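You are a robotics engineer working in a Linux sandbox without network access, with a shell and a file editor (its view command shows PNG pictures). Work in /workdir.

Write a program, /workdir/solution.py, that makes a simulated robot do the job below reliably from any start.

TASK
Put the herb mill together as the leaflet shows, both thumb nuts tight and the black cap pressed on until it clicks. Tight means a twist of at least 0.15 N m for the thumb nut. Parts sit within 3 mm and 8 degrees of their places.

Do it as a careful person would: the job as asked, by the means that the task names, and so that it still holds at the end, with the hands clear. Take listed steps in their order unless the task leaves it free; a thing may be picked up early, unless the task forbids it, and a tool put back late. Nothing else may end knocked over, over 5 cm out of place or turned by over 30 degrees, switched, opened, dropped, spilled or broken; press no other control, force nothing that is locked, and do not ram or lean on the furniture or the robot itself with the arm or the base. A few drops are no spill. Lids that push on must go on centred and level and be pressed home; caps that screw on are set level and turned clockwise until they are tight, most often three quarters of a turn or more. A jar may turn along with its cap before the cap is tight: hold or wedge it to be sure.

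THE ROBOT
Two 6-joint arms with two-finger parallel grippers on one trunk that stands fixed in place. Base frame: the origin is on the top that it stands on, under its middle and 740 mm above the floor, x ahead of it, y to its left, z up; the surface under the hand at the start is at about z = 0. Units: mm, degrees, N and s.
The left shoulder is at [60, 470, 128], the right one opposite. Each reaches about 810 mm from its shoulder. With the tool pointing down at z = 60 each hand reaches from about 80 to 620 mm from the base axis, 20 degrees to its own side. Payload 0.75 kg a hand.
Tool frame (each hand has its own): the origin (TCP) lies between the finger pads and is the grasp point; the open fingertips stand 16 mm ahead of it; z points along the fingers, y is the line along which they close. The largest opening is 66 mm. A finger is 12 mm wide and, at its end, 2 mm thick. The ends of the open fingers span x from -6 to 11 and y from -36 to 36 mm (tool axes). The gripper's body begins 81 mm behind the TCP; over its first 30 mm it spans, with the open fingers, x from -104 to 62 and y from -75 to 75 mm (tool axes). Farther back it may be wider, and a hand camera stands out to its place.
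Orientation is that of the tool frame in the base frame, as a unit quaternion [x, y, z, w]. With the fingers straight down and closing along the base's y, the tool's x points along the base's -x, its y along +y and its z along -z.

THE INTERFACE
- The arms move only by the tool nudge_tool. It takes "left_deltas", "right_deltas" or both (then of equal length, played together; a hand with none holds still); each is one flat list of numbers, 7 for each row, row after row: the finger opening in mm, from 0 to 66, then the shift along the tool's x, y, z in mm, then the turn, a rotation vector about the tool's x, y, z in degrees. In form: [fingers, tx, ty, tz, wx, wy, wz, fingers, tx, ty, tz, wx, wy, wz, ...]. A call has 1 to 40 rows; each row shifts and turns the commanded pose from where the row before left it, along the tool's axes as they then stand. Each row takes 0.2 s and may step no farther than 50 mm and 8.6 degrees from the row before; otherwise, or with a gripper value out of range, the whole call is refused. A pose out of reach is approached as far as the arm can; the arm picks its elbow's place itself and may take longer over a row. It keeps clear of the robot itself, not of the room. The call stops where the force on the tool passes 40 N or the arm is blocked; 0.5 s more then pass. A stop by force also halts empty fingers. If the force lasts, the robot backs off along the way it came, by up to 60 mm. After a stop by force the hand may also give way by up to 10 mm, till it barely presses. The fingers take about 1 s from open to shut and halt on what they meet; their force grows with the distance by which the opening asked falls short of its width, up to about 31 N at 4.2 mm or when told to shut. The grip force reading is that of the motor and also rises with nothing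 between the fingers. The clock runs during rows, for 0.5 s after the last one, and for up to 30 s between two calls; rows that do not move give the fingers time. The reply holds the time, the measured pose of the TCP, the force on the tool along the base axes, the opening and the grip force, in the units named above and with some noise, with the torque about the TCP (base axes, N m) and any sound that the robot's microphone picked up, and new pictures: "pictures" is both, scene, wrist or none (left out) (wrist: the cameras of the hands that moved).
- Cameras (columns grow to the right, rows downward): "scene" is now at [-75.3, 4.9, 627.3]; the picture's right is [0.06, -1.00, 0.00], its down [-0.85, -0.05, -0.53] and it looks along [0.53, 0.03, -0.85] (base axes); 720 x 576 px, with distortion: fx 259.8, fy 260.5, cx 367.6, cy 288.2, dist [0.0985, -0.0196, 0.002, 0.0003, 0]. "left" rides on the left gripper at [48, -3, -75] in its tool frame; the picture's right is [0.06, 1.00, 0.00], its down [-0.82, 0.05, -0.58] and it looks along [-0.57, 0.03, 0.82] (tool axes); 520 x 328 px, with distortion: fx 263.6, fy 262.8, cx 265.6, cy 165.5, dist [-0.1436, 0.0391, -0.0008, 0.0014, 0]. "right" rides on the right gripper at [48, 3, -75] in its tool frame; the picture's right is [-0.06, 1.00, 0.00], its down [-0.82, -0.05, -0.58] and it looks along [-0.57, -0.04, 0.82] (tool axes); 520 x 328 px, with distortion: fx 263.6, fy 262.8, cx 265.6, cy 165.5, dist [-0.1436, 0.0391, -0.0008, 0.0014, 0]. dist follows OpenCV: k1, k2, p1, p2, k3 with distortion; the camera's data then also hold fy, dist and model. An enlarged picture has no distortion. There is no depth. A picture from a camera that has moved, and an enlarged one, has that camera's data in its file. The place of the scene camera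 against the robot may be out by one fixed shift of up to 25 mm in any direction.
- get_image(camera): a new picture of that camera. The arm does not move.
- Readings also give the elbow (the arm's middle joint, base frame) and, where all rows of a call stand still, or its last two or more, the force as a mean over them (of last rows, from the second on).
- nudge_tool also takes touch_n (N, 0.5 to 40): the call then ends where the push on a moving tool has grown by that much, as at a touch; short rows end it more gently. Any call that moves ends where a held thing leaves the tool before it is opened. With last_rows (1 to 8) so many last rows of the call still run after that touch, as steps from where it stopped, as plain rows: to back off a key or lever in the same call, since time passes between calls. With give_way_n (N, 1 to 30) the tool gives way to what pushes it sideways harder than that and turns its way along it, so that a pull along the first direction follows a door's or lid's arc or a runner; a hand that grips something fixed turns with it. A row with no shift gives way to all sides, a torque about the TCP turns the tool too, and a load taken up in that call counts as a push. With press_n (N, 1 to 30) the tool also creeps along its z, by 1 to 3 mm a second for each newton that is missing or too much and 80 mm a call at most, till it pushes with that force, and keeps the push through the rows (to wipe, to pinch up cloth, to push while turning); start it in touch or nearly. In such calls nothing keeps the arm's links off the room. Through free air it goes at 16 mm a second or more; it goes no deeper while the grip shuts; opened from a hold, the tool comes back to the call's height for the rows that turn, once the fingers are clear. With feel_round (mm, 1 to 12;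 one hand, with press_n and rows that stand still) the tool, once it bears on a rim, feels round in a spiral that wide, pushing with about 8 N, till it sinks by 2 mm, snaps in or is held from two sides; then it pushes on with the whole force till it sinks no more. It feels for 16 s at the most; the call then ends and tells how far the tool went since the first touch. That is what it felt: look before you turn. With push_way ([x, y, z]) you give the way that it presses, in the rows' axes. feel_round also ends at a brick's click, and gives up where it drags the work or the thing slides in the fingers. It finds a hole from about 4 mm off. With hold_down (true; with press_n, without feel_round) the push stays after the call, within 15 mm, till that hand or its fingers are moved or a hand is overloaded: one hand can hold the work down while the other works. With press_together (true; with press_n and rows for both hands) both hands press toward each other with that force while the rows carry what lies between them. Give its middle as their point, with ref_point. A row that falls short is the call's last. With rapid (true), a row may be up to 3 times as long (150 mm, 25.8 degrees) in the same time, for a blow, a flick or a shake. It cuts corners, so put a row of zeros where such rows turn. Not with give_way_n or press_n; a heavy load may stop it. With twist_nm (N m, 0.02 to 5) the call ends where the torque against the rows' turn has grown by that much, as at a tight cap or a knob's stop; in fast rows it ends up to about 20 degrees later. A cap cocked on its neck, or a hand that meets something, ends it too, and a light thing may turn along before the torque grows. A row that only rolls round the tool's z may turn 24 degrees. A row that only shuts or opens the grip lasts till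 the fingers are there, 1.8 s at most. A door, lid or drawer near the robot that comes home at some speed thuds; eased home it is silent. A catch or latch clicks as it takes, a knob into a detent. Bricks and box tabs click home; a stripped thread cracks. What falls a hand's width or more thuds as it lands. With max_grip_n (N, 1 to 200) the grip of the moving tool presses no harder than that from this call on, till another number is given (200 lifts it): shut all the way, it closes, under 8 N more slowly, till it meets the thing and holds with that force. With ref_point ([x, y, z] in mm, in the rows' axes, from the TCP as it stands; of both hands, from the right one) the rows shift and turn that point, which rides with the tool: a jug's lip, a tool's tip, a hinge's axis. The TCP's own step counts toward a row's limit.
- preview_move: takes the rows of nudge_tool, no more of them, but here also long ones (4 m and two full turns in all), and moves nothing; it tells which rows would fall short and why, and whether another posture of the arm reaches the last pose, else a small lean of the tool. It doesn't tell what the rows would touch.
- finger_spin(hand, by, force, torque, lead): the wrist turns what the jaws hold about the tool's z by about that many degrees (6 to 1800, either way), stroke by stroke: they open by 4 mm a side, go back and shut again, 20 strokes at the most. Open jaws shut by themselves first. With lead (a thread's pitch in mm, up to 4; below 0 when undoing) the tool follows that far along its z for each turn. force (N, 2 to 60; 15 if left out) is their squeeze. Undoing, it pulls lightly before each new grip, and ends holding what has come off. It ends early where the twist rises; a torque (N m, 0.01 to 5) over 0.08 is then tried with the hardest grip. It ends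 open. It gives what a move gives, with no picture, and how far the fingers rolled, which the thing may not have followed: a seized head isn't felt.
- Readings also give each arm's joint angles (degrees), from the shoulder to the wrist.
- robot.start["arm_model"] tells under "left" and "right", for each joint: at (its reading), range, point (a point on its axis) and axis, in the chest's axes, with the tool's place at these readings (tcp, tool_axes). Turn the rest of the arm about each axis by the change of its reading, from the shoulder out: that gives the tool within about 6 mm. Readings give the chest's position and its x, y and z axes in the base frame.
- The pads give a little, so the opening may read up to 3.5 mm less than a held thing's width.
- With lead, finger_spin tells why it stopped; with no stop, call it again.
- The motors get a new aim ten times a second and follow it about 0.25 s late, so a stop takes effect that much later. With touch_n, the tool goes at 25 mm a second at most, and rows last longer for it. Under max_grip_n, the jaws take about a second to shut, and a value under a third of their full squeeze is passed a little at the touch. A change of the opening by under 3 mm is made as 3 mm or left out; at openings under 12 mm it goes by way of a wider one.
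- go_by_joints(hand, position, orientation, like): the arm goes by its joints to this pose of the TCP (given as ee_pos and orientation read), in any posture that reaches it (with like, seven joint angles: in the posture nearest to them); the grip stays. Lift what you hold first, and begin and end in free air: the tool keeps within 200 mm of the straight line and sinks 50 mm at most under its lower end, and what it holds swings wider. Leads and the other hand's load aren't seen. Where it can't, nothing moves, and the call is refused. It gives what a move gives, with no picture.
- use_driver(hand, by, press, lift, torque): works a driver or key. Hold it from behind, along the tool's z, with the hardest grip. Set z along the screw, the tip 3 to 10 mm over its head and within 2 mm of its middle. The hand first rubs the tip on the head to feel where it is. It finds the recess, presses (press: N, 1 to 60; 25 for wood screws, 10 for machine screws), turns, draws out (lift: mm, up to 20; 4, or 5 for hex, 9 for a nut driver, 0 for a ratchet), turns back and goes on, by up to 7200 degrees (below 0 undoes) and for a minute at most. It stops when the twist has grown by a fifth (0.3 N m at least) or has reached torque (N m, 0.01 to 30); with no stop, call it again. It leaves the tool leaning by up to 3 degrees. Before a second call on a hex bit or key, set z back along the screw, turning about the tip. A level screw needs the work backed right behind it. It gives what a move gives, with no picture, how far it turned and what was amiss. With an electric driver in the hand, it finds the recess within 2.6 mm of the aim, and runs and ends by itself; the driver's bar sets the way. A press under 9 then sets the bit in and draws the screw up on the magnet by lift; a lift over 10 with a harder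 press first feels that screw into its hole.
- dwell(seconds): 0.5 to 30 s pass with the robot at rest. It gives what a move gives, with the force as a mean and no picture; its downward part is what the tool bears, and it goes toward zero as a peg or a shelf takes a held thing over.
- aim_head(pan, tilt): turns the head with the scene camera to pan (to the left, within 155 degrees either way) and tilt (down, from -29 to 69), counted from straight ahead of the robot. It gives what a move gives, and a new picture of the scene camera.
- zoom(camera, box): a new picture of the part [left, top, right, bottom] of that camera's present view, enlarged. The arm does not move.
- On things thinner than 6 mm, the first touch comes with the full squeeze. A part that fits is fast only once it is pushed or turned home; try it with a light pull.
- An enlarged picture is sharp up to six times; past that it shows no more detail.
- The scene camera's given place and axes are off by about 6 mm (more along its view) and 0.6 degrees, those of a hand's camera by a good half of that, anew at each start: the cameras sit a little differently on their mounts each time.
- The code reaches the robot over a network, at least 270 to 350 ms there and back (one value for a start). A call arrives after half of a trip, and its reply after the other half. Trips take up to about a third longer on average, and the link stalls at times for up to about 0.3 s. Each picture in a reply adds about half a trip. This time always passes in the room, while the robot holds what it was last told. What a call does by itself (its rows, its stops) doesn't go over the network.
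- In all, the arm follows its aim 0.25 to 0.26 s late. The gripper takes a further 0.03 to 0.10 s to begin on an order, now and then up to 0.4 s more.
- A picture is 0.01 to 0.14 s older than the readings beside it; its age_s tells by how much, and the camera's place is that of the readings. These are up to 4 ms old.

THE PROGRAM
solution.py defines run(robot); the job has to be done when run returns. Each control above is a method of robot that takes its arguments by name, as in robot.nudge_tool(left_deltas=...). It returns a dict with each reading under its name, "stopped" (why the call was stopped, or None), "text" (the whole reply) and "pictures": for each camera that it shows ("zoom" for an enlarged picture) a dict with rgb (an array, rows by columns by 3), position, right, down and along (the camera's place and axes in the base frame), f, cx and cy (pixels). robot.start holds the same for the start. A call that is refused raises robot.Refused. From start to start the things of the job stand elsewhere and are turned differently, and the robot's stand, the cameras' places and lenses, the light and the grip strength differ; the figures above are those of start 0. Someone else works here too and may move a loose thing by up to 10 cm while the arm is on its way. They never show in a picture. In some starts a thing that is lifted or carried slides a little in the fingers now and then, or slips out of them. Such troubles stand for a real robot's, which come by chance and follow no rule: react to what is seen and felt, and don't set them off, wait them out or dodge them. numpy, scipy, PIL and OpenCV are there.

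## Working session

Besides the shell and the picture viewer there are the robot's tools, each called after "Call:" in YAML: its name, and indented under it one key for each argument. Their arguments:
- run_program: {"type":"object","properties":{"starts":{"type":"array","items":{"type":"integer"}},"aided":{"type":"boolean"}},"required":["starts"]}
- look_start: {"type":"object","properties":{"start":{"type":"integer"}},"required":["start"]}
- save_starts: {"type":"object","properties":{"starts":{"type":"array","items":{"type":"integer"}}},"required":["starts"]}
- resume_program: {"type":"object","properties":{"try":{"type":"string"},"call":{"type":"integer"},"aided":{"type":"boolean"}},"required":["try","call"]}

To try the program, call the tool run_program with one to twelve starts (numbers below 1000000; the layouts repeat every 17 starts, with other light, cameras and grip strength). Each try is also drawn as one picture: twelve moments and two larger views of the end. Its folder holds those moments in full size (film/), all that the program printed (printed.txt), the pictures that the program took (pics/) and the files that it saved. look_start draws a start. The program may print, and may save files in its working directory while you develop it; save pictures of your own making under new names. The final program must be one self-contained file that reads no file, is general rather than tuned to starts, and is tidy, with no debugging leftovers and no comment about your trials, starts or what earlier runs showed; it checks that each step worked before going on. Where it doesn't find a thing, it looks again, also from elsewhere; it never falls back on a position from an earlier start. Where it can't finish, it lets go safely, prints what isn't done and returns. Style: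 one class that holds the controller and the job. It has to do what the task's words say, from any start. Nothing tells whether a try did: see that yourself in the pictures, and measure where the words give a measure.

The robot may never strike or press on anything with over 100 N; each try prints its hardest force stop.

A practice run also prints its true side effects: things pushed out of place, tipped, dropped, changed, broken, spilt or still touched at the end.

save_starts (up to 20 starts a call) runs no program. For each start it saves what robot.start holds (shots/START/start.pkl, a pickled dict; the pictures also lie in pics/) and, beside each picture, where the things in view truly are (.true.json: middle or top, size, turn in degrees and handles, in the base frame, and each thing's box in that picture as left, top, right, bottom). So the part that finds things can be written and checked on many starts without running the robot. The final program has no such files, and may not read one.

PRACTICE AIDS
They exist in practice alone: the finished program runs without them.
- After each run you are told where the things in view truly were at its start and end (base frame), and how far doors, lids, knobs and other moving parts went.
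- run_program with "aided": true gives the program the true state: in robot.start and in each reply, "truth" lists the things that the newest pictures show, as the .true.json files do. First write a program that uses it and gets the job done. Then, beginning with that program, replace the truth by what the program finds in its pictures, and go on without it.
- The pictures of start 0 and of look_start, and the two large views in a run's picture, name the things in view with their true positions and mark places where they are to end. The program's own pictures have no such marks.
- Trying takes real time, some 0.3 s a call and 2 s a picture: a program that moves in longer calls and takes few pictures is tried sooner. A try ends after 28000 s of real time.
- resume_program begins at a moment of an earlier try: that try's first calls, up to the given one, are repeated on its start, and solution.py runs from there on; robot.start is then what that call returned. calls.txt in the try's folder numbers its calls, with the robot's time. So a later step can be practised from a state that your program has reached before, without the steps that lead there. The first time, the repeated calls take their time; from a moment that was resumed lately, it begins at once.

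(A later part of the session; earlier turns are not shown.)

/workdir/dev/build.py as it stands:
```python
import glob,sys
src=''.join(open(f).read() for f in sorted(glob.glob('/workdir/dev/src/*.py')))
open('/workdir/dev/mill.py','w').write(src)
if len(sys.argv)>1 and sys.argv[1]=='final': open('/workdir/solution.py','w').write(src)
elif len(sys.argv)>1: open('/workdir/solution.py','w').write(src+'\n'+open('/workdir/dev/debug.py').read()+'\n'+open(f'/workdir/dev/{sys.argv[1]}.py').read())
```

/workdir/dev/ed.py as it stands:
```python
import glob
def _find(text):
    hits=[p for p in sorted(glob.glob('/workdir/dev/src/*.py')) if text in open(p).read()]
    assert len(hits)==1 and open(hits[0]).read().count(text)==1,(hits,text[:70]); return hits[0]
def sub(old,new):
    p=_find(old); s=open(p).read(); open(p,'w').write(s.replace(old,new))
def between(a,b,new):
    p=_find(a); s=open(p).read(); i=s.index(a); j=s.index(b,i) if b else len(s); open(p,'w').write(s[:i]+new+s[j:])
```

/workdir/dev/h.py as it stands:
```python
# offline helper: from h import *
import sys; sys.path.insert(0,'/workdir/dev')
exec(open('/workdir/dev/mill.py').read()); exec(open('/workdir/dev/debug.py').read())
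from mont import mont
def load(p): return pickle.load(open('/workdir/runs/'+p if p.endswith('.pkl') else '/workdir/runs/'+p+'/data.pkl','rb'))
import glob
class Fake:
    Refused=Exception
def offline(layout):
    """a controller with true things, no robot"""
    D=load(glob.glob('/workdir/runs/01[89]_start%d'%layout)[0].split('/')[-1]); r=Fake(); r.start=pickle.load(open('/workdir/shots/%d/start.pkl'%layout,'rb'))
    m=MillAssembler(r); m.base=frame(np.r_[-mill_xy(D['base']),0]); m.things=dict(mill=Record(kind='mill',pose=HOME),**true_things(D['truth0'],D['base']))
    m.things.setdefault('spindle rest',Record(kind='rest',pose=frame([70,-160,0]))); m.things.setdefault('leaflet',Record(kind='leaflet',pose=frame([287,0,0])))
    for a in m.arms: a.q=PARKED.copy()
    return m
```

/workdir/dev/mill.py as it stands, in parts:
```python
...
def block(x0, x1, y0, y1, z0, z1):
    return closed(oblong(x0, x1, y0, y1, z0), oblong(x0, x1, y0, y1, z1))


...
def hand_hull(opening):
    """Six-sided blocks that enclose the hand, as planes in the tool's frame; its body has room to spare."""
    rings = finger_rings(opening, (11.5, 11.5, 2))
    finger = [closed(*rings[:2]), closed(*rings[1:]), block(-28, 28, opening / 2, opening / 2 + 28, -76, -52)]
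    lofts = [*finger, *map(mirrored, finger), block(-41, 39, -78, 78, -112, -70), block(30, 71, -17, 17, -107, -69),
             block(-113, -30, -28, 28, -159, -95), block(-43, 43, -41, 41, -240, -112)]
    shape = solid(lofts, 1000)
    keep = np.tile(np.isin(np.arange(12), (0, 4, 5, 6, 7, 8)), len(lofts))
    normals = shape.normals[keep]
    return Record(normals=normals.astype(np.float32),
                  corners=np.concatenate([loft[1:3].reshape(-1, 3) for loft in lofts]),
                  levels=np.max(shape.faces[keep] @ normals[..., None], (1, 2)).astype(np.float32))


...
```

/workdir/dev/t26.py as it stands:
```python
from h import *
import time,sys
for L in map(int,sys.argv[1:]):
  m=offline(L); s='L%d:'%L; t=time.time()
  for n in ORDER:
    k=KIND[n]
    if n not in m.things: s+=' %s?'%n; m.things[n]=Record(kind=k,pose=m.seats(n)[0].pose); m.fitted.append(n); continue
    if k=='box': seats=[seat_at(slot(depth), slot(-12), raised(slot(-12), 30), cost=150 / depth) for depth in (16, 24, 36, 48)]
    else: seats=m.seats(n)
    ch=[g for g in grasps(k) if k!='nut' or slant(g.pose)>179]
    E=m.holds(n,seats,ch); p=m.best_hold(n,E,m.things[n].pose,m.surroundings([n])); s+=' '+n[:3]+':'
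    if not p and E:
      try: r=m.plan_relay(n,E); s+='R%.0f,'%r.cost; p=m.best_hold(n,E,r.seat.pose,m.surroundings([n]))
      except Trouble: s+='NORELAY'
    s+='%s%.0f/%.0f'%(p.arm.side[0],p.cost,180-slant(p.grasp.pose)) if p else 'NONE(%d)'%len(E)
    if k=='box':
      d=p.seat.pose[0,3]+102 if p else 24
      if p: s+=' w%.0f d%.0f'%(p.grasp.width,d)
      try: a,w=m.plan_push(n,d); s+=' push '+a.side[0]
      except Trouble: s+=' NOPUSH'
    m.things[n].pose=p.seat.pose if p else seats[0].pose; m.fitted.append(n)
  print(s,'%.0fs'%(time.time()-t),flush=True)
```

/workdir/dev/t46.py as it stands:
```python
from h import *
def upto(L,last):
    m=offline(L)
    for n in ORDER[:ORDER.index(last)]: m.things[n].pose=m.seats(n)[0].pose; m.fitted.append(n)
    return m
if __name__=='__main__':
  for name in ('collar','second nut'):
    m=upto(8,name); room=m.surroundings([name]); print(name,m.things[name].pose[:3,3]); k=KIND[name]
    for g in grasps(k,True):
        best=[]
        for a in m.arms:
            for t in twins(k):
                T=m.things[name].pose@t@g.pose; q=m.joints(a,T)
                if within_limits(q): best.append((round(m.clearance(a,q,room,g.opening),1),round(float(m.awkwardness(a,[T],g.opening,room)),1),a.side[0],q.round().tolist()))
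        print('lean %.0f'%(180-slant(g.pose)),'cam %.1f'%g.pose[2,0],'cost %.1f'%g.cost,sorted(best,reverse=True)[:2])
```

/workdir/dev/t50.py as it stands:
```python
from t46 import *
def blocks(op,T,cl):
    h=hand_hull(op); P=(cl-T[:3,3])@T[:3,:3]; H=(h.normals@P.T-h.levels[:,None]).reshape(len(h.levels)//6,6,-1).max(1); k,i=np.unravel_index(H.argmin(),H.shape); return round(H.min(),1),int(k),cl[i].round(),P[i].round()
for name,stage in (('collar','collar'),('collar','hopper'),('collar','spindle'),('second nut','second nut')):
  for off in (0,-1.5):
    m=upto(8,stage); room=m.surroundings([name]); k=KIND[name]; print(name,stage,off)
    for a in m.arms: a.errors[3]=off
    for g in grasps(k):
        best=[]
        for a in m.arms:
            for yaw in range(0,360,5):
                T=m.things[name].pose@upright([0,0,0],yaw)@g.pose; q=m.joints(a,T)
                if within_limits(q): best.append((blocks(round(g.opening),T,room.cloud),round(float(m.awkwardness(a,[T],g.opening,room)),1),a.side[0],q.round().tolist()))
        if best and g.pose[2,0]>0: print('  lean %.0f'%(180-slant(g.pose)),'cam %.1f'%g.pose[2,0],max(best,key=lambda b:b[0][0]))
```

```bash
cd /workdir/dev; cat src/40_arm.py; sed -n 1,421p src/50_controller.py
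```

```text
# --------------------------------------------------------------- the arms

SIDES = {"left": 1, "right": -1}
SHOULDER = np.array([60.0, 470.0, 128.0])
UPPER_ARM, FOREARM, HAND = np.array([59.55, 300.0]), 300.0, 199.7
LINKS = np.array([(0, 0, 0), (59.55, 0, 300), (200, 0, 0), (100, 0, 0), (104.7, 0, 0), (95, 0, 0)])
FLANGE = np.array([[0.0, 0, 1], [0, 1, 0], [-1, 0, 0]])
JOINT_LOW = np.array([-62, -90, 22, -100, 15, -168])
JOINT_HIGH = np.array([76, 64, 170, 100, 116, 168])
STIFFNESS = np.array([43, 265, 227, 78, 37, 10.4])      # N m per radian


def chain(side, q):
    """The tool's pose in the base frame, with each joint's place and axis."""
    sign = SIDES[side]
    axes, place, points, ways = np.eye(3), SHOULDER * [1, sign, 1], [], []
    for way, angle, link in zip(([0, 0, -sign], [0, 1, 0], [0, 1, 0], [-sign, 0, 0], [0, 1, 0], [-sign, 0, 0]),
                                q - [0, 0, 90, 0, 0, 0], LINKS):
        points.append(place)
        ways.append(axes @ way)
        axes = axes @ turn(np.multiply(way, angle))
        place = place + axes @ link
    return Record(pose=frame(place, axes @ FLANGE), points=np.array(points), axes=np.array(ways))


def joints_for(side, poses):
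    """The joint angles that give a pose in the base frame (or each of many), or that come nearest to it."""
    sign, upper = SIDES[side], norm(UPPER_ARM)
    x, y, z = np.moveaxis(poses[..., :3, 3] - HAND * poses[..., :3, 2] - SHOULDER * [1, sign, 1], -1, 0)
    out = np.hypot(x, y)
    span = np.hypot(out, z)
    rise = np.arctan2(z, out) + np.arccos(np.clip((upper ** 2 + span ** 2 - FOREARM ** 2) / (2 * upper * span), -1, 1))
    shoulder = np.radians(heading(UPPER_ARM)) - rise
    yaw, pitch = np.arctan2(y, x), np.arctan2(upper * np.sin(rise) - z, out - upper * np.cos(rise))
    ahead, left, up = np.moveaxis(poses[..., :3, :3] @ FLANGE.T, (-2, -1), (0, 1))
    ahead, left = np.cos(yaw) * ahead + np.sin(yaw) * left, np.cos(yaw) * left - np.sin(yaw) * ahead
    ahead, up = np.cos(pitch) * ahead - np.sin(pitch) * up, np.cos(pitch) * up + np.sin(pitch) * ahead
    return np.degrees(np.stack([-sign * yaw, shoulder, pitch - shoulder + np.pi / 2, -sign * np.arctan2(left[0], -up[0]),
                                np.arccos(np.clip(ahead[0], -1, 1)), -sign * np.arctan2(ahead[1], ahead[2])], -1))


def strain(q):
    """How awkward a posture is: it grows as joints near their limits, and is infinite beyond them."""
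    room = np.minimum(q - JOINT_LOW, JOINT_HIGH - q)
    return np.where(room > 0, [3, 1, 5, 1, 3, 2] * np.exp(-np.abs(room) / [3, 8, 14, 25, 9, 9]), np.inf).sum(-1)


def within_limits(q):
    return bool(strain(q) < np.inf)


def jacobian(side, q, point=(0, 0, 0)):
    """How a point of the tool shifts (mm) and turns (degrees) for a degree of each joint."""
    arm = chain(side, q)
    return np.r_[np.radians(np.cross(arm.axes, carry(arm.pose, point) - arm.points)).T, arm.axes.T]


def gravity(side, q):
    """The torque (N m) that the arm's weight puts on each joint."""
    arm = chain(side, q)
    p = arm.points
    centres = [0.25 * p[1] + 0.75 * p[2], (p[2] + p[3]) / 2, (p[3] + p[4]) / 2, (p[4] + p[5]) / 2,
               carry(arm.pose, [-8, 0, -95])]
    torque = np.zeros(6)
    for link, (mass, centre) in enumerate(zip((0.8, 0.32, 0.41, 0.12, 0.75), centres), 2):
        torque[:link] += mass * 9.81e-3 * np.sum(arm.axes * np.cross(UP, centre - p), 1)[:link]
    return torque


def trunk_cloud():
    """Points on the camera mast and on the feet of the arms."""
    mast = lathe([(48, 0), (48, 60), (40, 60), (40, 620)], sides=16)
    feet = [lathe([(112, 0), (112, 15), (75, 15), (75, 150), (0, 170)], SHOULDER[:2] * [1, sign], 24)
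            for sign in (1, -1)]
    return surface(solid([mast, *feet], 1000), 12)


TRUNK = trunk_cloud()


# ---------------------------------------------------------------- the job

PARKED = np.array([20.0, -20.0, 70.0, 0.0, 100.0, 0.0])
ATTEMPTS = 9            # at each part
SIDE_LIMIT = 590.0      # no part of an arm goes farther than this to the side of the base


class Trouble(Exception):
    """A step did not go as it should."""


class Stuck(Trouble):
    """There seems to be no way to go on."""


class MillAssembler:
    """Controls both arms and their cameras, and assembles the mill with them."""

    def __init__(self, robot):
        self.robot = robot
        self.state = robot.start
        self.base = HOME            # the robot's base
        self.head_error = HOME      # takes the head camera's read pose to its true one
        self.things = {}            # name: Record(kind, pose) of all that stands on the table or the mill
        self.fitted = []            # the names of the parts that are in their places
        self.vacant = []            # the places at which a part was expected, but did not show from close by
        self.glances = []           # the place looked at and the direction of each search with a hand's camera
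        self.tried = []             # the part, the hand and its direction of each attempt at the mill
        self.last_held = np.zeros(3)    # where a part was last known to be in a hand
        self.snapped = False        # whether the microphone has picked up a click
        self.arms = [self.new_arm(side) for side in SIDES]

    # ---------------------------------------------------------- readings

    def new_arm(self, side):
        read = self.read_pose(side)
        return Record(
            side=side, q=joints_for(side, read), aim=read, adrift=True, opening=66.0, held=None,
            mount=inverse(read) @ make_view(self.state["pictures"][side]).pose,
            errors=np.zeros(15), sightings=[], finger_fit=None, local=HOME,
            friction=np.array([[0, -0.2, -0.2, -0.7, -1.0, 0], np.zeros(6), [0.25, 0.45, 0.45, 0.15, 0.15, 0.25]]).T,
            doubt=np.tile(np.diag([0.1, 0.3, 0.12]) ** 2, (6, 1, 1)))

    def read_pose(self, side):
        return frame(self.state[side + "_ee_pos"], Rotation.from_quat(self.state[side + "_orientation"]).as_matrix())

    def call(self, control, **arguments):
        reply = getattr(self.robot, control)(**arguments)
        self.snapped |= bool(re.search(r"heard:.*(snap|click)", reply["text"]))
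        if "left_ee_pos" in reply:
            self.state = reply
            for arm in self.arms:
                arm.q = joints_for(arm.side, self.read_pose(arm.side))
                if arm.held:
                    self.last_held = self.load(arm)[:3, 3]
        return reply

    def width(self, arm):
        return self.state[arm.side + "_gripper_width"]

    def tool(self, arm, q=None, errors=None):
        """Where the tool truly is at the given or the present joint readings."""
        errors = arm.errors if errors is None else errors
        reading = chain(arm.side, (arm.q if q is None else q) + errors[3:9]).pose
        return arm.local @ frame(errors[:3]) @ self.base @ reading

    def joints(self, arm, pose):
        """The joint readings at which the tool truly has the pose."""
        return joints_for(arm.side, inverse(arm.local @ frame(arm.errors[:3]) @ self.base) @ pose) - arm.errors[3:9]

    def camera_mount(self, arm, errors=None):
        return shifted(arm.mount, (arm.errors if errors is None else errors)[9:])

    def other(self, arm):
        return self.arms[arm is self.arms[0]]

    # ------------------------------------------------------------ moving

    def lag_terms(self, arm, q, ways):
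        """What each joint's lag behind its aim depends on: its load, a constant, and its way of turning."""
        load = gravity(arm.side, q)
        return np.c_[load, np.ones(6), ways * [1, 0.3 + 0.14 * abs(load[1]), 1, 1, 1, 1]]

    def lag(self, arm, q, ways):
        return np.sum(self.lag_terms(arm, q, ways) * arm.friction, 1)

    def learn_lag(self, arm, before, ways, runs):
        """Update each joint's sag and friction from where it came to rest."""
        terms = self.lag_terms(arm, arm.q, ways)
        surprise = joints_for(arm.side, arm.aim) - arm.q - self.lag(arm, arm.q, ways)
        for j in np.flatnonzero(ways):
            moved = runs[j] > 0.6 or (arm.q[j] - before[j]) * ways[j] > 0.08
            if moved or surprise[j] * ways[j] > 0:
                doubt = arm.doubt[j] + np.diag([0, 0.05 + min(runs[j], 20) * 0.01, 0.02]) ** 2
                gain = doubt @ terms[j] / (terms[j] @ doubt @ terms[j] + 0.1 ** 2)
                arm.friction[j] += gain * (surprise[j] + (0 if moved else 0.05 * ways[j]))
                arm.doubt[j] = doubt - np.outer(gain, terms[j] @ doubt)

    def play(self, arm, aims, still=1, **options):
        """Send the arm through the aims (joint angles). Returns why it stopped, if it did."""
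        rows = []
        for aim in aims:
            pose = chain(arm.side, aim).pose
            step, arm.aim = inverse(arm.aim) @ pose, pose
            shift, swing = step[:3, 3], rotvec(step)
            count = int(max(norm(shift) / 45, norm(swing) / 8.2)) + 1
            rows += [[arm.opening, *(shift @ turn(swing * k / count) / count), *(swing / count)] for k in range(count)]
        rows += [[arm.opening, 0, 0, 0, 0, 0, 0]] * still
        for first in range(0, len(rows), 40):
            stopped = self.nudge(arm, np.ravel(rows[first:first + 40]), **options)
            if stopped:
                return stopped
        return None

    def nudge(self, arm, rows, **options):
        """Play rows of the robot's own kind. Returns why it stopped, if it did."""
        reply = self.call("nudge_tool", **{arm.side + "_deltas": rows.tolist()}, **options)
        stopped = reply["stopped"] or ("out of reach" if "out of reach" in reply["text"] else None)
        if stopped:
            arm.aim, arm.adrift = self.read_pose(arm.side), True
            arm.doubt[:, 1, 1] += 1.0
            if "left the tool" in stopped and arm.held:
                name, arm.held = arm.held.name, None
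                raise Trouble(f"the {name} slipped out of the fingers")
        return stopped

    def follow(self, arm, path, push=None, free=True, still=1):
        """Follow a path of joint readings, aiming ahead of each joint by its sag and friction.

        push is a force to be exerted at the end; free means that nothing is touched.
        """
        before, last, ways, runs, aims = arm.q, arm.q, np.zeros(6), np.zeros(6), []
        for q in path:
            moving = np.abs(q - last) > 0.04
            new_ways = np.where(moving, np.sign(q - last), ways)
            runs = runs * (new_ways == ways) + np.abs(q - last) * moving
            ways, last = new_ways, np.where(moving, q, last)
            aims.append(q + self.lag(arm, q, ways))
        if len(path) > 1:
            first = path[min(2, len(path) - 1)] - before
            aims.insert(0, before + self.lag(arm, before, 0.7 * np.sign(first) * (np.abs(first) > 0.1)))
        if push is not None:
            aims[-1] = aims[-1] + self.give(arm, push)
        stopped = self.play(arm, aims, still)
        if stopped:
            raise (Stuck if "force" in stopped else Trouble)(f"the {arm.side} arm was stopped: {stopped}")
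        if free and push is None:
            self.learn_lag(arm, before, ways, runs)

    def give(self, arm, force):
        """How far each joint's aim must lie ahead for the fingertips to exert the force."""
        torque = jacobian(arm.side, arm.q, UP * 12)[:3].T @ np.degrees(force) / 1000
        return np.degrees(torque / STIFFNESS)

    def line(self, arm, start, end, step=8.0):
        """The joint readings along a straight line between two poses of the tool."""
        change = difference(end, start)
        count = int(max(norm(change[:3]) / step, norm(change[3:]) / 5)) + 1
        return [self.joints(arm, shifted(start, change * k / count)) for k in range(1, count + 1)]

    def slide(self, arm, pose, step=8.0, **options):
        self.follow(arm, self.line(arm, self.tool(arm), pose, step), **options)

    def settle(self, arm, pose, point=(0, 0, 0), within=0.3, height=1.5):
        """Bring a point of the tool to where the pose has it; the last bit is done with three joints."""
        for _ in range(7):
            miss = carry(pose, point) - carry(self.tool(arm), point)
            swing = norm(difference(pose, self.tool(arm))[3:])
            if norm(miss[:2]) < within and abs(miss[2]) < height and swing < 1.5:
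                break
            if norm(miss[:2]) > 2.5 or abs(miss[2]) > 5 or swing > 1.5:
                self.follow(arm, [self.joints(arm, pose)])
            else:
                self.follow(arm, [arm.q + self.fine_step(arm, miss, point, abs(miss[2]) > 0.6 * height)])

    def fine_step(self, arm, shift, point, with_shoulder=True):
        """A small shift of a point of the tool, made by the wrist and, for the height, the shoulder."""
        used = [1, 3, 4] if with_shoulder else [3, 4]
        slopes = (self.base[:3, :3] @ jacobian(arm.side, arm.q + arm.errors[3:9], point)[:3])[:len(used), used]
        step = np.zeros(6)
        step[used] = np.linalg.solve(slopes.T @ slopes + 0.05 * np.eye(len(used)), slopes.T @ shift[:len(used)])
        return step

    def set_fingers(self, arm, opening, **options):
        arm.opening = float(opening)
        self.play(arm, [], still=2, **options)

    def take_up_aim(self, arm):
        """Give the arm an absolute aim, so that the steps that follow start from a known one."""
        aim = arm.q + self.lag(arm, arm.q, np.zeros(6))
        pose = chain(arm.side, aim).pose
        try:
            self.call("go_by_joints", hand=arm.side, position=pose[:3, 3].tolist(),
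                      orientation=Rotation.from_matrix(pose[:3, :3]).as_quat().tolist(),
                      like=np.insert(aim, 2, 0).tolist())
            arm.aim, arm.adrift = pose, False
        except self.robot.Refused:
            arm.adrift = True

    # ---------------------------------------------------- keeping clear

    def surroundings(self, without=()):
        """Points on all that the hands must keep clear of."""
        clouds = [carry(thing.pose, CLOUDS[thing.kind]) for name, thing in self.things.items() if name not in without]
        cloud = np.concatenate(clouds + [carry(self.base, TRUNK)]).astype(np.float32)
        return Record(cloud=cloud, tree=cKDTree(cloud))

    def clearance(self, arm, q, room, opening=None):
        """The least distance from the arm at these readings to its surroundings and the table.

        With an opening given, the hand counts as empty and open so wide; else it counts as it is.
        """
        if not within_limits(q):
            return -99.0
        pose, links = self.tool(arm, q), chain(arm.side, q + arm.errors[3:9])
        hull = hand_hull(round(max(self.width(arm), arm.opening) if opening is None else opening))
        corners = carry(pose, hull.corners)
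        forearm = links.points[2] + np.linspace(0, 1, 6)[:, None] * (links.points[4] - links.points[2])
        gaps = [hull_gap(hull, pose, room.cloud), norm(forearm[:, :2]).min() - 85, corners[:, 2].min(),
                SIDE_LIMIT - np.abs(carry(inverse(self.base), corners)[:, 1]).max(),
                SIDE_LIMIT - 65 - np.abs(forearm[:, 1]).max()]
        if arm.held and opening is None:
            gaps.append(self.load_gap(arm.held.kind, pose @ arm.held.pose, room))
        return min(gaps)

    @staticmethod
    def load_gap(kind, pose, room, table=True):
        points = carry(pose, CLOUDS[kind][::max(1, len(CLOUDS[kind]) // 250)])
        return min(room.tree.query(points, distance_upper_bound=30)[0].min(), points[:, 2].min() if table else 30, 30)

    def swing(self, arm, start, end, step):
        """Evenly spaced readings between two postures, about the step (mm) apart at the tool."""
        reach = norm(jacobian(arm.side, (start + end) / 2)[:3] @ (end - start))
        count = int(max(reach / step, norm((end - start)[[0, 3, 4, 5]]) / (0.25 * step))) + 1
        return [start + (end - start) * k / count for k in range(1, count + 1)]

    def route(self, arm, goal, margin):
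        """The shortest clear way to a posture, over raised or drawn-in postures at its two ends."""
        room = self.surroundings()
        ends = [Record(q=q, at=self.tool(arm, q)[:3, 3], gap=self.clearance(arm, q, room)) for q in (arm.q, goal)]
        checked = {}

        def clear(a, b, wanted):
            key = (a.tobytes(), b.tobytes(), wanted)
            if key not in checked:
                checked[key] = all(self.clearance(arm, q, room) > min(
                    wanted, *[end.gap - 1.5 + 0.12 * norm(self.tool(arm, q)[:3, 3] - end.at) for end in ends])
                    for q in self.swing(arm, a, b, 14)[::-1])
            return checked[key]

        def stops(q):
            lifted = [self.joints(arm, raised(self.tool(arm, q), h)) for h in (30, 60, 100, 140, 190)]
            drawn = [p + share * (np.r_[p[0], PARKED[1:5], p[5]] - p)
                     for p in (q, lifted[1]) for share in (0.25, 0.5, 1)]
            return [q] + [p for p in lifted + drawn + [PARKED] if within_limits(p)]

        ways = sorted(([arm.q, a, b, goal] for a, b in product(stops(arm.q), stops(goal))),
                      key=lambda way: norm(np.diff(way, axis=0) * [1, 1, 1, 0.4, 0.4, 0.3]).sum())
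        for wanted, (start, a, b, end) in product((margin, margin / 2, 2), ways):
            if clear(start, a, wanted) and clear(b, end, wanted) and clear(a, b, wanted):
                return [(p, q) for p, q in ((start, a), (a, b), (b, end)) if p is not q]
        raise Trouble(f"no clear way for the {arm.side} arm")

    def travel(self, arm, goal):
        """Go to a pose of the tool, or a posture, round whatever is in the way."""
        arm.local = HOME
        goal = self.joints(arm, goal) if goal.ndim == 2 else goal
        if np.abs(goal - arm.q).max() < 0.5:
            return
        if arm.adrift and self.clearance(arm, arm.q, self.surroundings()) > 15:
            self.take_up_aim(arm)
        path = []
        for start, end in self.route(arm, goal, 14 if arm.held else 28):
            path += self.swing(arm, start, end, 20 if arm.held else 28)
            path.append(path[-1])
        self.follow(arm, path, still=0)

    def park(self, arm):
        if np.abs(arm.q - PARKED).max() > 4:
            self.travel(arm, PARKED.copy())

    # ----------------------------------------------------------- looking

    def look(self, arm, points=None, margin=8.0):
        """A picture from a hand's camera (the head's if arm is None), enlarged round the points."""
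        if points is None:
            return self.shoot(arm)
        lens = self.lenses[arm.side if arm else "scene"]
        points = carry(inverse(self.tool(arm) @ self.camera_mount(arm) if arm else self.head_error @ lens.pose), points)
        pixels = np.clip(project(lens, points), 0, lens.size)
        pad = margin * lens.f[0] / max(points[:, 2].mean(), 40)
        return self.shoot(arm, pixels.min(0) - pad, pixels.max(0) + pad)

    def shoot(self, arm, low=None, high=None):
        camera = arm.side if arm else "scene"
        if low is None:
            picture = self.call("get_image", camera=camera)["pictures"][camera]
        else:
            whole = self.lenses[camera].size
            size = whole * np.clip(np.max((high - low) / whole), 1 / 6, 1)
            corner = np.clip((low + high - size) / 2, 0, whole - size)
            picture = self.call("zoom", camera=camera, box=np.r_[corner, corner + size].tolist())["pictures"]["zoom"]
        view = make_view(picture)
        if arm:
            view.pose = self.tool(arm) @ self.camera_mount(arm)
            view.screens = [(finger_solid(self.width(arm)), self.tool(arm))]
        else:
            view.pose = self.head_error @ view.pose
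        return view

    def panorama(self, arm, points, columns, rows):
        """Overlapping enlargements that together show the points."""
        lens = self.lenses[arm.side if arm else "scene"]
        camera = self.tool(arm) @ self.camera_mount(arm) if arm else self.head_error @ lens.pose
        pixels = np.clip(project(lens, carry(inverse(camera), points)), 0, lens.size)
        low, step = pixels.min(0), np.ptp(pixels, axis=0) / [columns, rows]
        return [self.shoot(arm, low + step * (np.array(index) - 0.04), low + step * (np.array(index) + 1.04))
                for index in np.ndindex(columns, rows)]

    def in_the_way(self, view, place, without=()):
        """The solids that may hide something at the place from this view."""
        eye, found = view.pose[:3, 3], list(view.screens)
        for name, thing in self.things.items():
            cloud = CLOUDS[thing.kind]
            middle = carry(thing.pose, cloud.mean(0))
            share = np.clip((middle - eye) @ (place - eye) / norm(place - eye) ** 2, 0, 1)
            if name not in without and norm(eye + share * (place - eye) - middle) < norm(np.ptp(cloud, axis=0)) / 2 + 60:
                found.append((SHAPES[thing.kind], thing.pose))
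        return found

    def vantages(self, arm, point, distance, leans=(0, 20, 40), margin=15.0):
        """Clear postures from which the hand's camera sees the point at this distance, above the fingers."""
        room = self.surroundings()
        ahead = arm.mount[:3, 3] * [1, 0, 1] + distance * np.array([-0.33, 0, 0.94])
        outward = heading(point - carry(self.base, SHOULDER * [1, SIDES[arm.side], 1]))
        for aside, lean in product((0, 30, -30, 60, -60, 100, -100, 140, -140), leans):
            axes = pointing(outward + aside, lean)
            q = self.joints(arm, frame(point - axes @ ahead, axes))
            if self.clearance(arm, q, room) > margin:
                yield q

    # ------------------------------------------------------- calibration

    def find_mill(self):
        """Find the mill with the head's camera, and make it the origin."""
        self.call("aim_head", pan=0, tilt=60)
        for arm in self.arms:
            self.take_up_aim(arm)
            self.follow(arm, self.swing(arm, arm.q, PARKED, 28))
        view = self.look(None)
        self.lenses = {name: make_view(picture) for name, picture in self.robot.start["pictures"].items()}
        self.lenses["scene"] = view
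        shifts, trials = grid(60, 3), []
        for x, y, yaw in product((200, 320, 440), (-120, 0, 120), (-12, 0, 12)):
            scores = sweep(view, view.pose, SHAPES["mill"], upright([x, y, 0], yaw), shifts, 1, count=150)
            trials.append((scores.max(), upright([x, y, 0] + shifts[scores.argmax()], yaw)))
        for _, pose in sorted(trials, key=lambda trial: -trial[0])[:4]:
            close = self.look(None, carry(pose, CLOUDS["mill"]), 25)
            found = resect(close, inverse(pose) @ close.pose, SHAPES["mill"], 25)
            if found.quality > 0.45:
                self.head_error = found.pose @ inverse(close.pose)
                mill = inverse(self.head_error)
                self.base = inverse(upright(mill[:3, 3] * [1, 1, 0], heading(mill[:3, 0])))
                self.things["mill"] = Record(kind="mill", pose=HOME)
                return
        raise Trouble("the mill was not found")

    def calibrate(self, arm):
        """Learn the errors of the arm's readings from views of its fingers and of the mill."""
        postures = list(self.vantages(arm, UP * 65, 235, (0, 15, 30, 45), 25))
        postures = [q for q in postures if self.tool(arm, q)[2, 3] > 165 and abs(q[5]) < 100]
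        done = [min(postures, key=lambda q: norm(q[3:] - [0, 70, 0]))]
        self.travel(arm, done[0])
        self.measure_mount(arm)
        while len(arm.sightings) < 6 and len(done) < 11:
            first = len(arm.sightings) < 2
            self.sight_mill(arm, self.look(arm, CLOUDS["mill"], 45 if first else 15), 55 if first else 15)
            if len(arm.sightings) < 6:
                done.append(max(postures, key=lambda q: min(norm(q - p) for p in done)))
                self.travel(arm, done[-1])
        if len(arm.sightings) < 4:
            raise Trouble(f"the {arm.side} hand's camera does not see the mill well enough")

    def measure_mount(self, arm):
        """Find how the camera sits on the hand from the fingers at two openings."""
        shots = []
        for opening in (20, 66):
            self.set_fingers(arm, opening)
            shape = finger_solid(self.width(arm))
            shots.append((self.look(arm, carry(self.tool(arm), finger_solid(66).points), 10), shape))
        trials = [np.r_[shift + [0, 0, depth], 0, 0, 0] for shift in grid(6, 1.5) for depth in (-8, -4, 0, 4, 8)]
        shifts = -np.array(trials)[:, :3]
        scores = sum(sweep(view, arm.mount, shape, HOME, shifts, 4) for view, shape in shots)
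        start = trials[scores.argmax()]
        result = fit(lambda x: [(view, shifted(arm.mount, start + x), shape, HOME, ()) for view, shape in shots],
                     [4, 4, 4, 0.4, 0.4, 1], (10, 8, 6, 5, 4, 3, 2, 1.5))
        arm.errors[9:] = start + result.x
        arm.finger_fit = (start + result.x, result.covariance + np.diag([0.4, 0.2, 0.4, 0.1, 0.1, 0.1]) ** 2)
        return result

    def sight_mill(self, arm, view, reach):
        """Locate the camera from the mill in the view, and refit the arm's errors to all such sightings."""
        others = view.screens + [(SHAPES[t.kind], t.pose) for name, t in self.things.items()
                                 if name != "mill" and norm(t.pose[:2, 3]) < 70]
        found = resect(view, view.pose, SHAPES["mill"], reach, others)
        if found.quality > 0.45:
            noise = found.covariance + np.diag([0.4, 0.4, 0.4, 0.1, 0.1, 0.1]) ** 2
            arm.sightings.append((arm.q, found.pose, np.linalg.cholesky(np.linalg.inv(noise)).T))
            self.refit(arm)
        return found

    def refit(self, arm):
        arm.local = HOME
        mount, noise = arm.finger_fit
        trust = np.linalg.cholesky(np.linalg.inv(noise)).T

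        def misses(errors):
            seen = [weight @ difference(pose, self.tool(arm, q, errors) @ self.camera_mount(arm, errors))
                    for q, pose, weight in arm.sightings]
            seen = [miss / (1 + (norm(miss) / 8) ** 2) ** 0.25 for miss in seen]
            return np.concatenate([*seen, errors[:9] / [15, 15, 2, 1.5, 1, 1, 2, 2, 2], trust @ (errors[9:] - mount)])

        arm.errors = least_squares(misses, arm.errors, max_nfev=20).x
```

```bash
cd /workdir/dev; python3 build.py; (python3 t26.py 0 1 2 3 4 5 6 8 > a.txt 2>&1 &) ; python3 t26.py 9 10 11 12 13 14 15 16 > b.txt 2>&1; sleep 5; cat a.txt b.txt; cat t46.py h.py
```

```text
Still running in the background as job /tmp/bash_jobs.1000/8973acd2f3ed (pid 12938).
```

```bash
cd /workdir/dev; cat a.txt b.txt; cat t46.py h.py; ps aux | grep t26 | head
```

```text
L0: spi:l0/24 rin:l2/24 hop:l2/24 fir:r5/0 sec:R5,l5/0 lid:l1/24 col:r2/32 cra:r6/24 cap:r2/32 box:l11/7 w58 d24 push l 79s
L1: spi:l1/24 rin:l1/24 hop:l1/16 fir:R5,l3/0 sec:R8,l5/0 lid:l1/24 col:l2/16 cra:l4/8 cap:r2/40 box:R11,l9/7 w58 d24 push l 99s
L2: spi:l0/24 rin:r2/24 hop:l1/24 fir:r5/0 sec:R5,l3/0 lid:l1/24 col:r2/32 cra:R5,r4/24 cap:r2/32 box:l11/7 w58 d24 push l 84s
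L3: spi:r1/24 rin:r2/24 hop:l2/24 fir:r5/0 sec:l5/0 lid:l1/24 col:r2/32 cra:r4/24 cap:r2/32 box:l13/0 w58 d16 push l 58s
L4: spi:r1/24 rin:r2/24 hop:l1/24 fir:r5/0 sec:R5,l4/0 lid:l1/24 col:l1/24 cra:R6,r4/24 cap:l1/24 box:l11/7 w58 d24 push l 90s
L5: spi:l0/24 rin:l2/24 hop:l1/16 fir:r7/0 sec:R6,l5/0 lid:l1/24 col:r2/40 cra:l4/16 cap:r2/40 box:l18/0 w58 d16 push l 56s
L6: spi:l0/24 rin:l2/24 hop:l1/16 fir:r7/0 sec:R7,l5/0 lid:l1/24 col:r2/32 cra:r8/24 cap:l1/24 box:l18/0 w58 d16 push l 58s
L9: spi:l0/24 rin:r2/24 hop:l1/24 fir:r5/0 sec:R5,l4/0 lid:l1/24 col:r2/32 cra:r5/24 cap:r1/32 box:l11/7 w58 d24 push l 81s
L10: spi:l1/24 rin:l1/24 hop:l1/16 fir:R5,l4/0 sec:l6/0 lid:l1/24 col:r3/40 cra:l4/16 cap:r2/40 box:l11/7 w58 d24 push l 71s
L11: spi:r1/24 rin:r2/24 hop:l1/16 fir:r4/0 sec:R6,l3/0 lid:l2/24 col:r1/24 cra:r5/16 cap:r1/24 box:R20,l17/21 w8 d24 push l 81s
L12: spi:r1/24 rin:r2/24 hop:l1/24 fir:r5/0 sec:R6,l5/0 lid:l1/24 col:l2/24 cra:R6,l3/16 cap:r1/32 box:l11/7 w58 d24 push l 79s
L13: spi:r1/32 rin:r2/40 hop:l1/16 fir:R5,l3/0 sec:R7,l6/0 lid:l1/24 col:r2/40 cra:R4,l3/24 cap:r2/40 box:l10/7 w58 d24 push l 94s
L14: spi:l4/48 rin:l2/24 hop:l1/16 fir:r8/0 sec:R5,l4/0 lid:l1/24 col:r2/40 cra:r7/24 cap:r2/40 box:l17/21 w8 d16 push l 58s
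L15: spi:r1/32 rin:r2/40 hop:l1/16 fir:R5,l3/0 sec:R7,l6/0 lid:l1/24 col:r2/40 cra:r9/24 cap:l2/24 box:l10/7 w58 d24 push l 73s
from h import *
def upto(L,last):
    m=offline(L)
    for n in ORDER[:ORDER.index(last)]: m.things[n].pose=m.seats(n)[0].pose; m.fitted.append(n)
    return m
if __name__=='__main__':
  for name in ('collar','second nut'):
    m=upto(8,name); room=m.surroundings([name]); print(name,m.things[name].pose[:3,3]); k=KIND[name]
    for g in grasps(k,True):
        best=[]
        for a in m.arms:
            for t in twins(k):
                T=m.things[name].pose@t@g.pose; q=m.joints(a,T)
                if within_limits(q): best.append((round(m.clearance(a,q,room,g.opening),1),round(float(m.awkwardness(a,[T],g.opening,room)),1),a.side[0],q.round().tolist()))
        print('lean %.0f'%(180-slant(g.pose)),'cam %.1f'%g.pose[2,0],'cost %.1f'%g.cost,sorted(best,reverse=True)[:2])
# offline helper: from h import *
import sys; sys.path.insert(0,'/workdir/dev')
exec(open('/workdir/dev/mill.py').read()); exec(open('/workdir/dev/debug.py').read())
from mont import mont
def load(p): return pickle.load(open('/workdir/runs/'+p if p.endswith('.pkl') else '/workdir/runs/'+p+'/data.pkl','rb'))
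import glob
class Fake:
    Refused=Exception
def offline(layout):
    """a controller with true things, no robot"""
    D=load(glob.glob('/workdir/runs/01[89]_start%d'%layout)[0].split('/')[-1]); r=Fake(); r.start=pickle.load(open('/workdir/shots/%d/start.pkl'%layout,'rb'))
    m=MillAssembler(r); m.base=frame(np.r_[-mill_xy(D['base']),0]); m.things=dict(mill=Record(kind='mill',pose=HOME),**true_things(D['truth0'],D['base']))
    m.things.setdefault('spindle rest',Record(kind='rest',pose=frame([70,-160,0]))); m.things.setdefault('leaflet',Record(kind='leaflet',pose=frame([287,0,0])))
    for a in m.arms: a.q=PARKED.copy()
    return m
agent    12966  0.0  0.0   4320  2652 ?        S    07:10   0:00 grep t26
```

```bash
cd /workdir/dev; sleep 45; tail -1 a.txt; tail -1 b.txt; pkill -f t26.py; cp a.txt a0.txt; cp b.txt b0.txt; cp -r src src_057
cat > e.py <<'E'
from ed import *
sub("""block(-28, 28, opening / 2, opening / 2 + 28, -76, -52)]
    lofts = [*finger, *map(mirrored, finger), block(-41, 39, -78, 78, -112, -70), block(30, 71, -17, 17, -107, -69),
             block(-113, -30, -28, 28, -159, -95), block(-43, 43, -41, 41, -240, -112)]""",
"""block(-28, 28, opening / 2, opening / 2 + 28, -79, -52)]
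    lofts = [*finger, *map(mirrored, finger), block(-35, 34, -77, 77, -103, -78), block(30, 71, -17, 17, -107, -69),
             block(-113, -30, -28, 28, -159, -95), block(-43, 43, -41, 41, -240, -103)]""")
E
python3 e.py; python3 build.py; timeout 500 python3 t50.py
```

```text
L8: spi:r2/32 rin:r3/32 hop:l1/16 fir:r7/0 sec:R10,NONE(1) lid:l1/24 col:NORELAYNONE(29) cra:r8/24 cap:r2/32 box:NONE(0) NOPUSH 75s
L16: spi:r1/24 rin:l1/24 hop:l2/24 fir:r5/0 sec:R6,l4/0 lid:l1/24 col:r2/32 cra:l4/8 cap:r2/32 box:l11/7 w58 d24 push l 61s
collar collar 0
  lean 32 cam 0.5 ((np.float64(-0.6), 6, array([-49.,  69.,  67.], dtype=float32), array([-33., -61., -79.])), inf, 'l', [75.0, 4.0, 138.0, 57.0, 31.0, 77.0])
  lean 40 cam 0.6 ((np.float64(-1.3), 6, array([-42.,  76.,  67.], dtype=float32), array([-18., -76., -80.])), inf, 'l', [74.0, 3.0, 146.0, 87.0, 28.0, 55.0])
  lean 48 cam 0.7 ((np.float64(-8.1), 6, array([-42.,  76.,  67.], dtype=float32), array([ -9., -69., -86.])), inf, 'l', [68.0, 7.0, 147.0, 96.0, 39.0, 36.0])
  lean 56 cam 0.8 ((np.float64(-12.3), 6, array([-46.,  76.,  58.], dtype=float32), array([-10., -43., -91.])), inf, 'l', [60.0, 16.0, 140.0, 83.0, 55.0, 29.0])
collar collar -1.5
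  lean 32 cam 0.5 ((np.float64(-0.8), 6, array([-38.,  41.,  67.], dtype=float32), array([-33., -75., -79.])), inf, 'l', [75.0, 6.0, 135.0, 52.0, 38.0, 71.0])
  lean 40 cam 0.6 ((np.float64(-1.3), 6, array([-42.,  76.,  67.], dtype=float32), array([-18., -76., -80.])), inf, 'l', [75.0, 3.0, 146.0, 87.0, 28.0, 55.0])
  lean 48 cam 0.7 ((np.float64(-8.1), 6, array([-42.,  76.,  67.], dtype=float32), array([ -9., -69., -86.])), inf, 'l', [69.0, 7.0, 147.0, 96.0, 39.0, 36.0])
  lean 56 cam 0.8 ((np.float64(-12.3), 6, array([-46.,  76.,  58.], dtype=float32), array([-10., -43., -91.])), inf, 'l', [61.0, 16.0, 140.0, 83.0, 55.0, 29.0])
collar hopper 0
  lean 32 cam 0.5 ((np.float64(-0.6), 6, array([-49.,  69.,  67.], dtype=float32), array([-33., -61., -79.])), inf, 'l', [75.0, 4.0, 138.0, 57.0, 31.0, 77.0])
  lean 40 cam 0.6 ((np.float64(-1.3), 6, array([-42.,  76.,  67.], dtype=float32), array([-18., -76., -80.])), inf, 'l', [74.0, 3.0, 146.0, 87.0, 28.0, 55.0])
  lean 48 cam 0.7 ((np.float64(-8.1), 6, array([-42.,  76.,  67.], dtype=float32), array([ -9., -69., -86.])), inf, 'l', [68.0, 7.0, 147.0, 96.0, 39.0, 36.0])
  lean 56 cam 0.8 ((np.float64(-12.3), 6, array([-46.,  76.,  58.], dtype=float32), array([-10., -43., -91.])), inf, 'l', [60.0, 16.0, 140.0, 83.0, 55.0, 29.0])
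collar hopper -1.5
  lean 32 cam 0.5 ((np.float64(-0.8), 6, array([-38.,  41.,  67.], dtype=float32), array([-33., -75., -79.])), inf, 'l', [75.0, 6.0, 135.0, 52.0, 38.0, 71.0])
  lean 40 cam 0.6 ((np.float64(-1.3), 6, array([-42.,  76.,  67.], dtype=float32), array([-18., -76., -80.])), inf, 'l', [75.0, 3.0, 146.0, 87.0, 28.0, 55.0])
  lean 48 cam 0.7 ((np.float64(-8.1), 6, array([-42.,  76.,  67.], dtype=float32), array([ -9., -69., -86.])), inf, 'l', [69.0, 7.0, 147.0, 96.0, 39.0, 36.0])
  lean 56 cam 0.8 ((np.float64(-12.3), 6, array([-46.,  76.,  58.], dtype=float32), array([-10., -43., -91.])), inf, 'l', [61.0, 16.0, 140.0, 83.0, 55.0, 29.0])
collar spindle 0
  lean 32 cam 0.5 ((np.float64(-0.6), 6, array([-49.,  69.,  67.], dtype=float32), array([-33., -61., -79.])), inf, 'l', [75.0, 4.0, 138.0, 57.0, 31.0, 77.0])
  lean 40 cam 0.6 ((np.float64(-1.3), 6, array([-42.,  76.,  67.], dtype=float32), array([-18., -76., -80.])), inf, 'l', [74.0, 3.0, 146.0, 87.0, 28.0, 55.0])
  lean 48 cam 0.7 ((np.float64(-8.1), 6, array([-42.,  76.,  67.], dtype=float32), array([ -9., -69., -86.])), inf, 'l', [68.0, 7.0, 147.0, 96.0, 39.0, 36.0])
  lean 56 cam 0.8 ((np.float64(-12.3), 6, array([-46.,  76.,  58.], dtype=float32), array([-10., -43., -91.])), inf, 'l', [60.0, 16.0, 140.0, 83.0, 55.0, 29.0])
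collar spindle -1.5
  lean 32 cam 0.5 ((np.float64(-0.8), 6, array([-38.,  41.,  67.], dtype=float32), array([-33., -75., -79.])), inf, 'l', [75.0, 6.0, 135.0, 52.0, 38.0, 71.0])
  lean 40 cam 0.6 ((np.float64(-1.3), 6, array([-42.,  76.,  67.], dtype=float32), array([-18., -76., -80.])), inf, 'l', [75.0, 3.0, 146.0, 87.0, 28.0, 55.0])
  lean 48 cam 0.7 ((np.float64(-8.1), 6, array([-42.,  76.,  67.], dtype=float32), array([ -9., -69., -86.])), inf, 'l', [69.0, 7.0, 147.0, 96.0, 39.0, 36.0])
  lean 56 cam 0.8 ((np.float64(-12.3), 6, array([-46.,  76.,  58.], dtype=float32), array([-10., -43., -91.])), inf, 'l', [61.0, 16.0, 140.0, 83.0, 55.0, 29.0])
second nut second nut 0
  lean 40 cam 0.6 ((np.float64(9.1), 0, array([-103., -192.,   38.], dtype=float32), array([-46.,  50., -63.])), 3.5, 'r', [76.0, 12.0, 130.0, 55.0, 52.0, 51.0])
  lean 48 cam 0.7 ((np.float64(11.4), 6, array([ -77., -205.,   38.], dtype=float32), array([-34.,  88., -67.])), inf, 'r', [75.0, 7.0, 145.0, 88.0, 42.0, 39.0])
  lean 56 cam 0.8 ((np.float64(9.6), 6, array([ -80., -205.,   38.], dtype=float32), array([-21.,  87., -69.])), inf, 'r', [71.0, 12.0, 147.0, 96.0, 51.0, 26.0])
second nut second nut -1.5
  lean 48 cam 0.7 ((np.float64(5.2), 6, array([ -99., -203.,   38.], dtype=float32), array([-39.,  41., -73.])), inf, 'r', [73.0, 15.0, 131.0, 62.0, 57.0, 41.0])
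  lean 56 cam 0.8 ((np.float64(9.6), 6, array([ -80., -205.,   38.], dtype=float32), array([-21.,  87., -69.])), inf, 'r', [72.0, 12.0, 147.0, 96.0, 51.0, 26.0])
```

```bash
cd /workdir/dev; python3 build.py x9; (python3 t26.py 0 1 2 3 4 5 6 8 > a.txt 2>&1 &) ; (python3 t26.py 9 10 11 12 13 14 15 16 > b.txt 2>&1 &)
```

```text
(no output)
```

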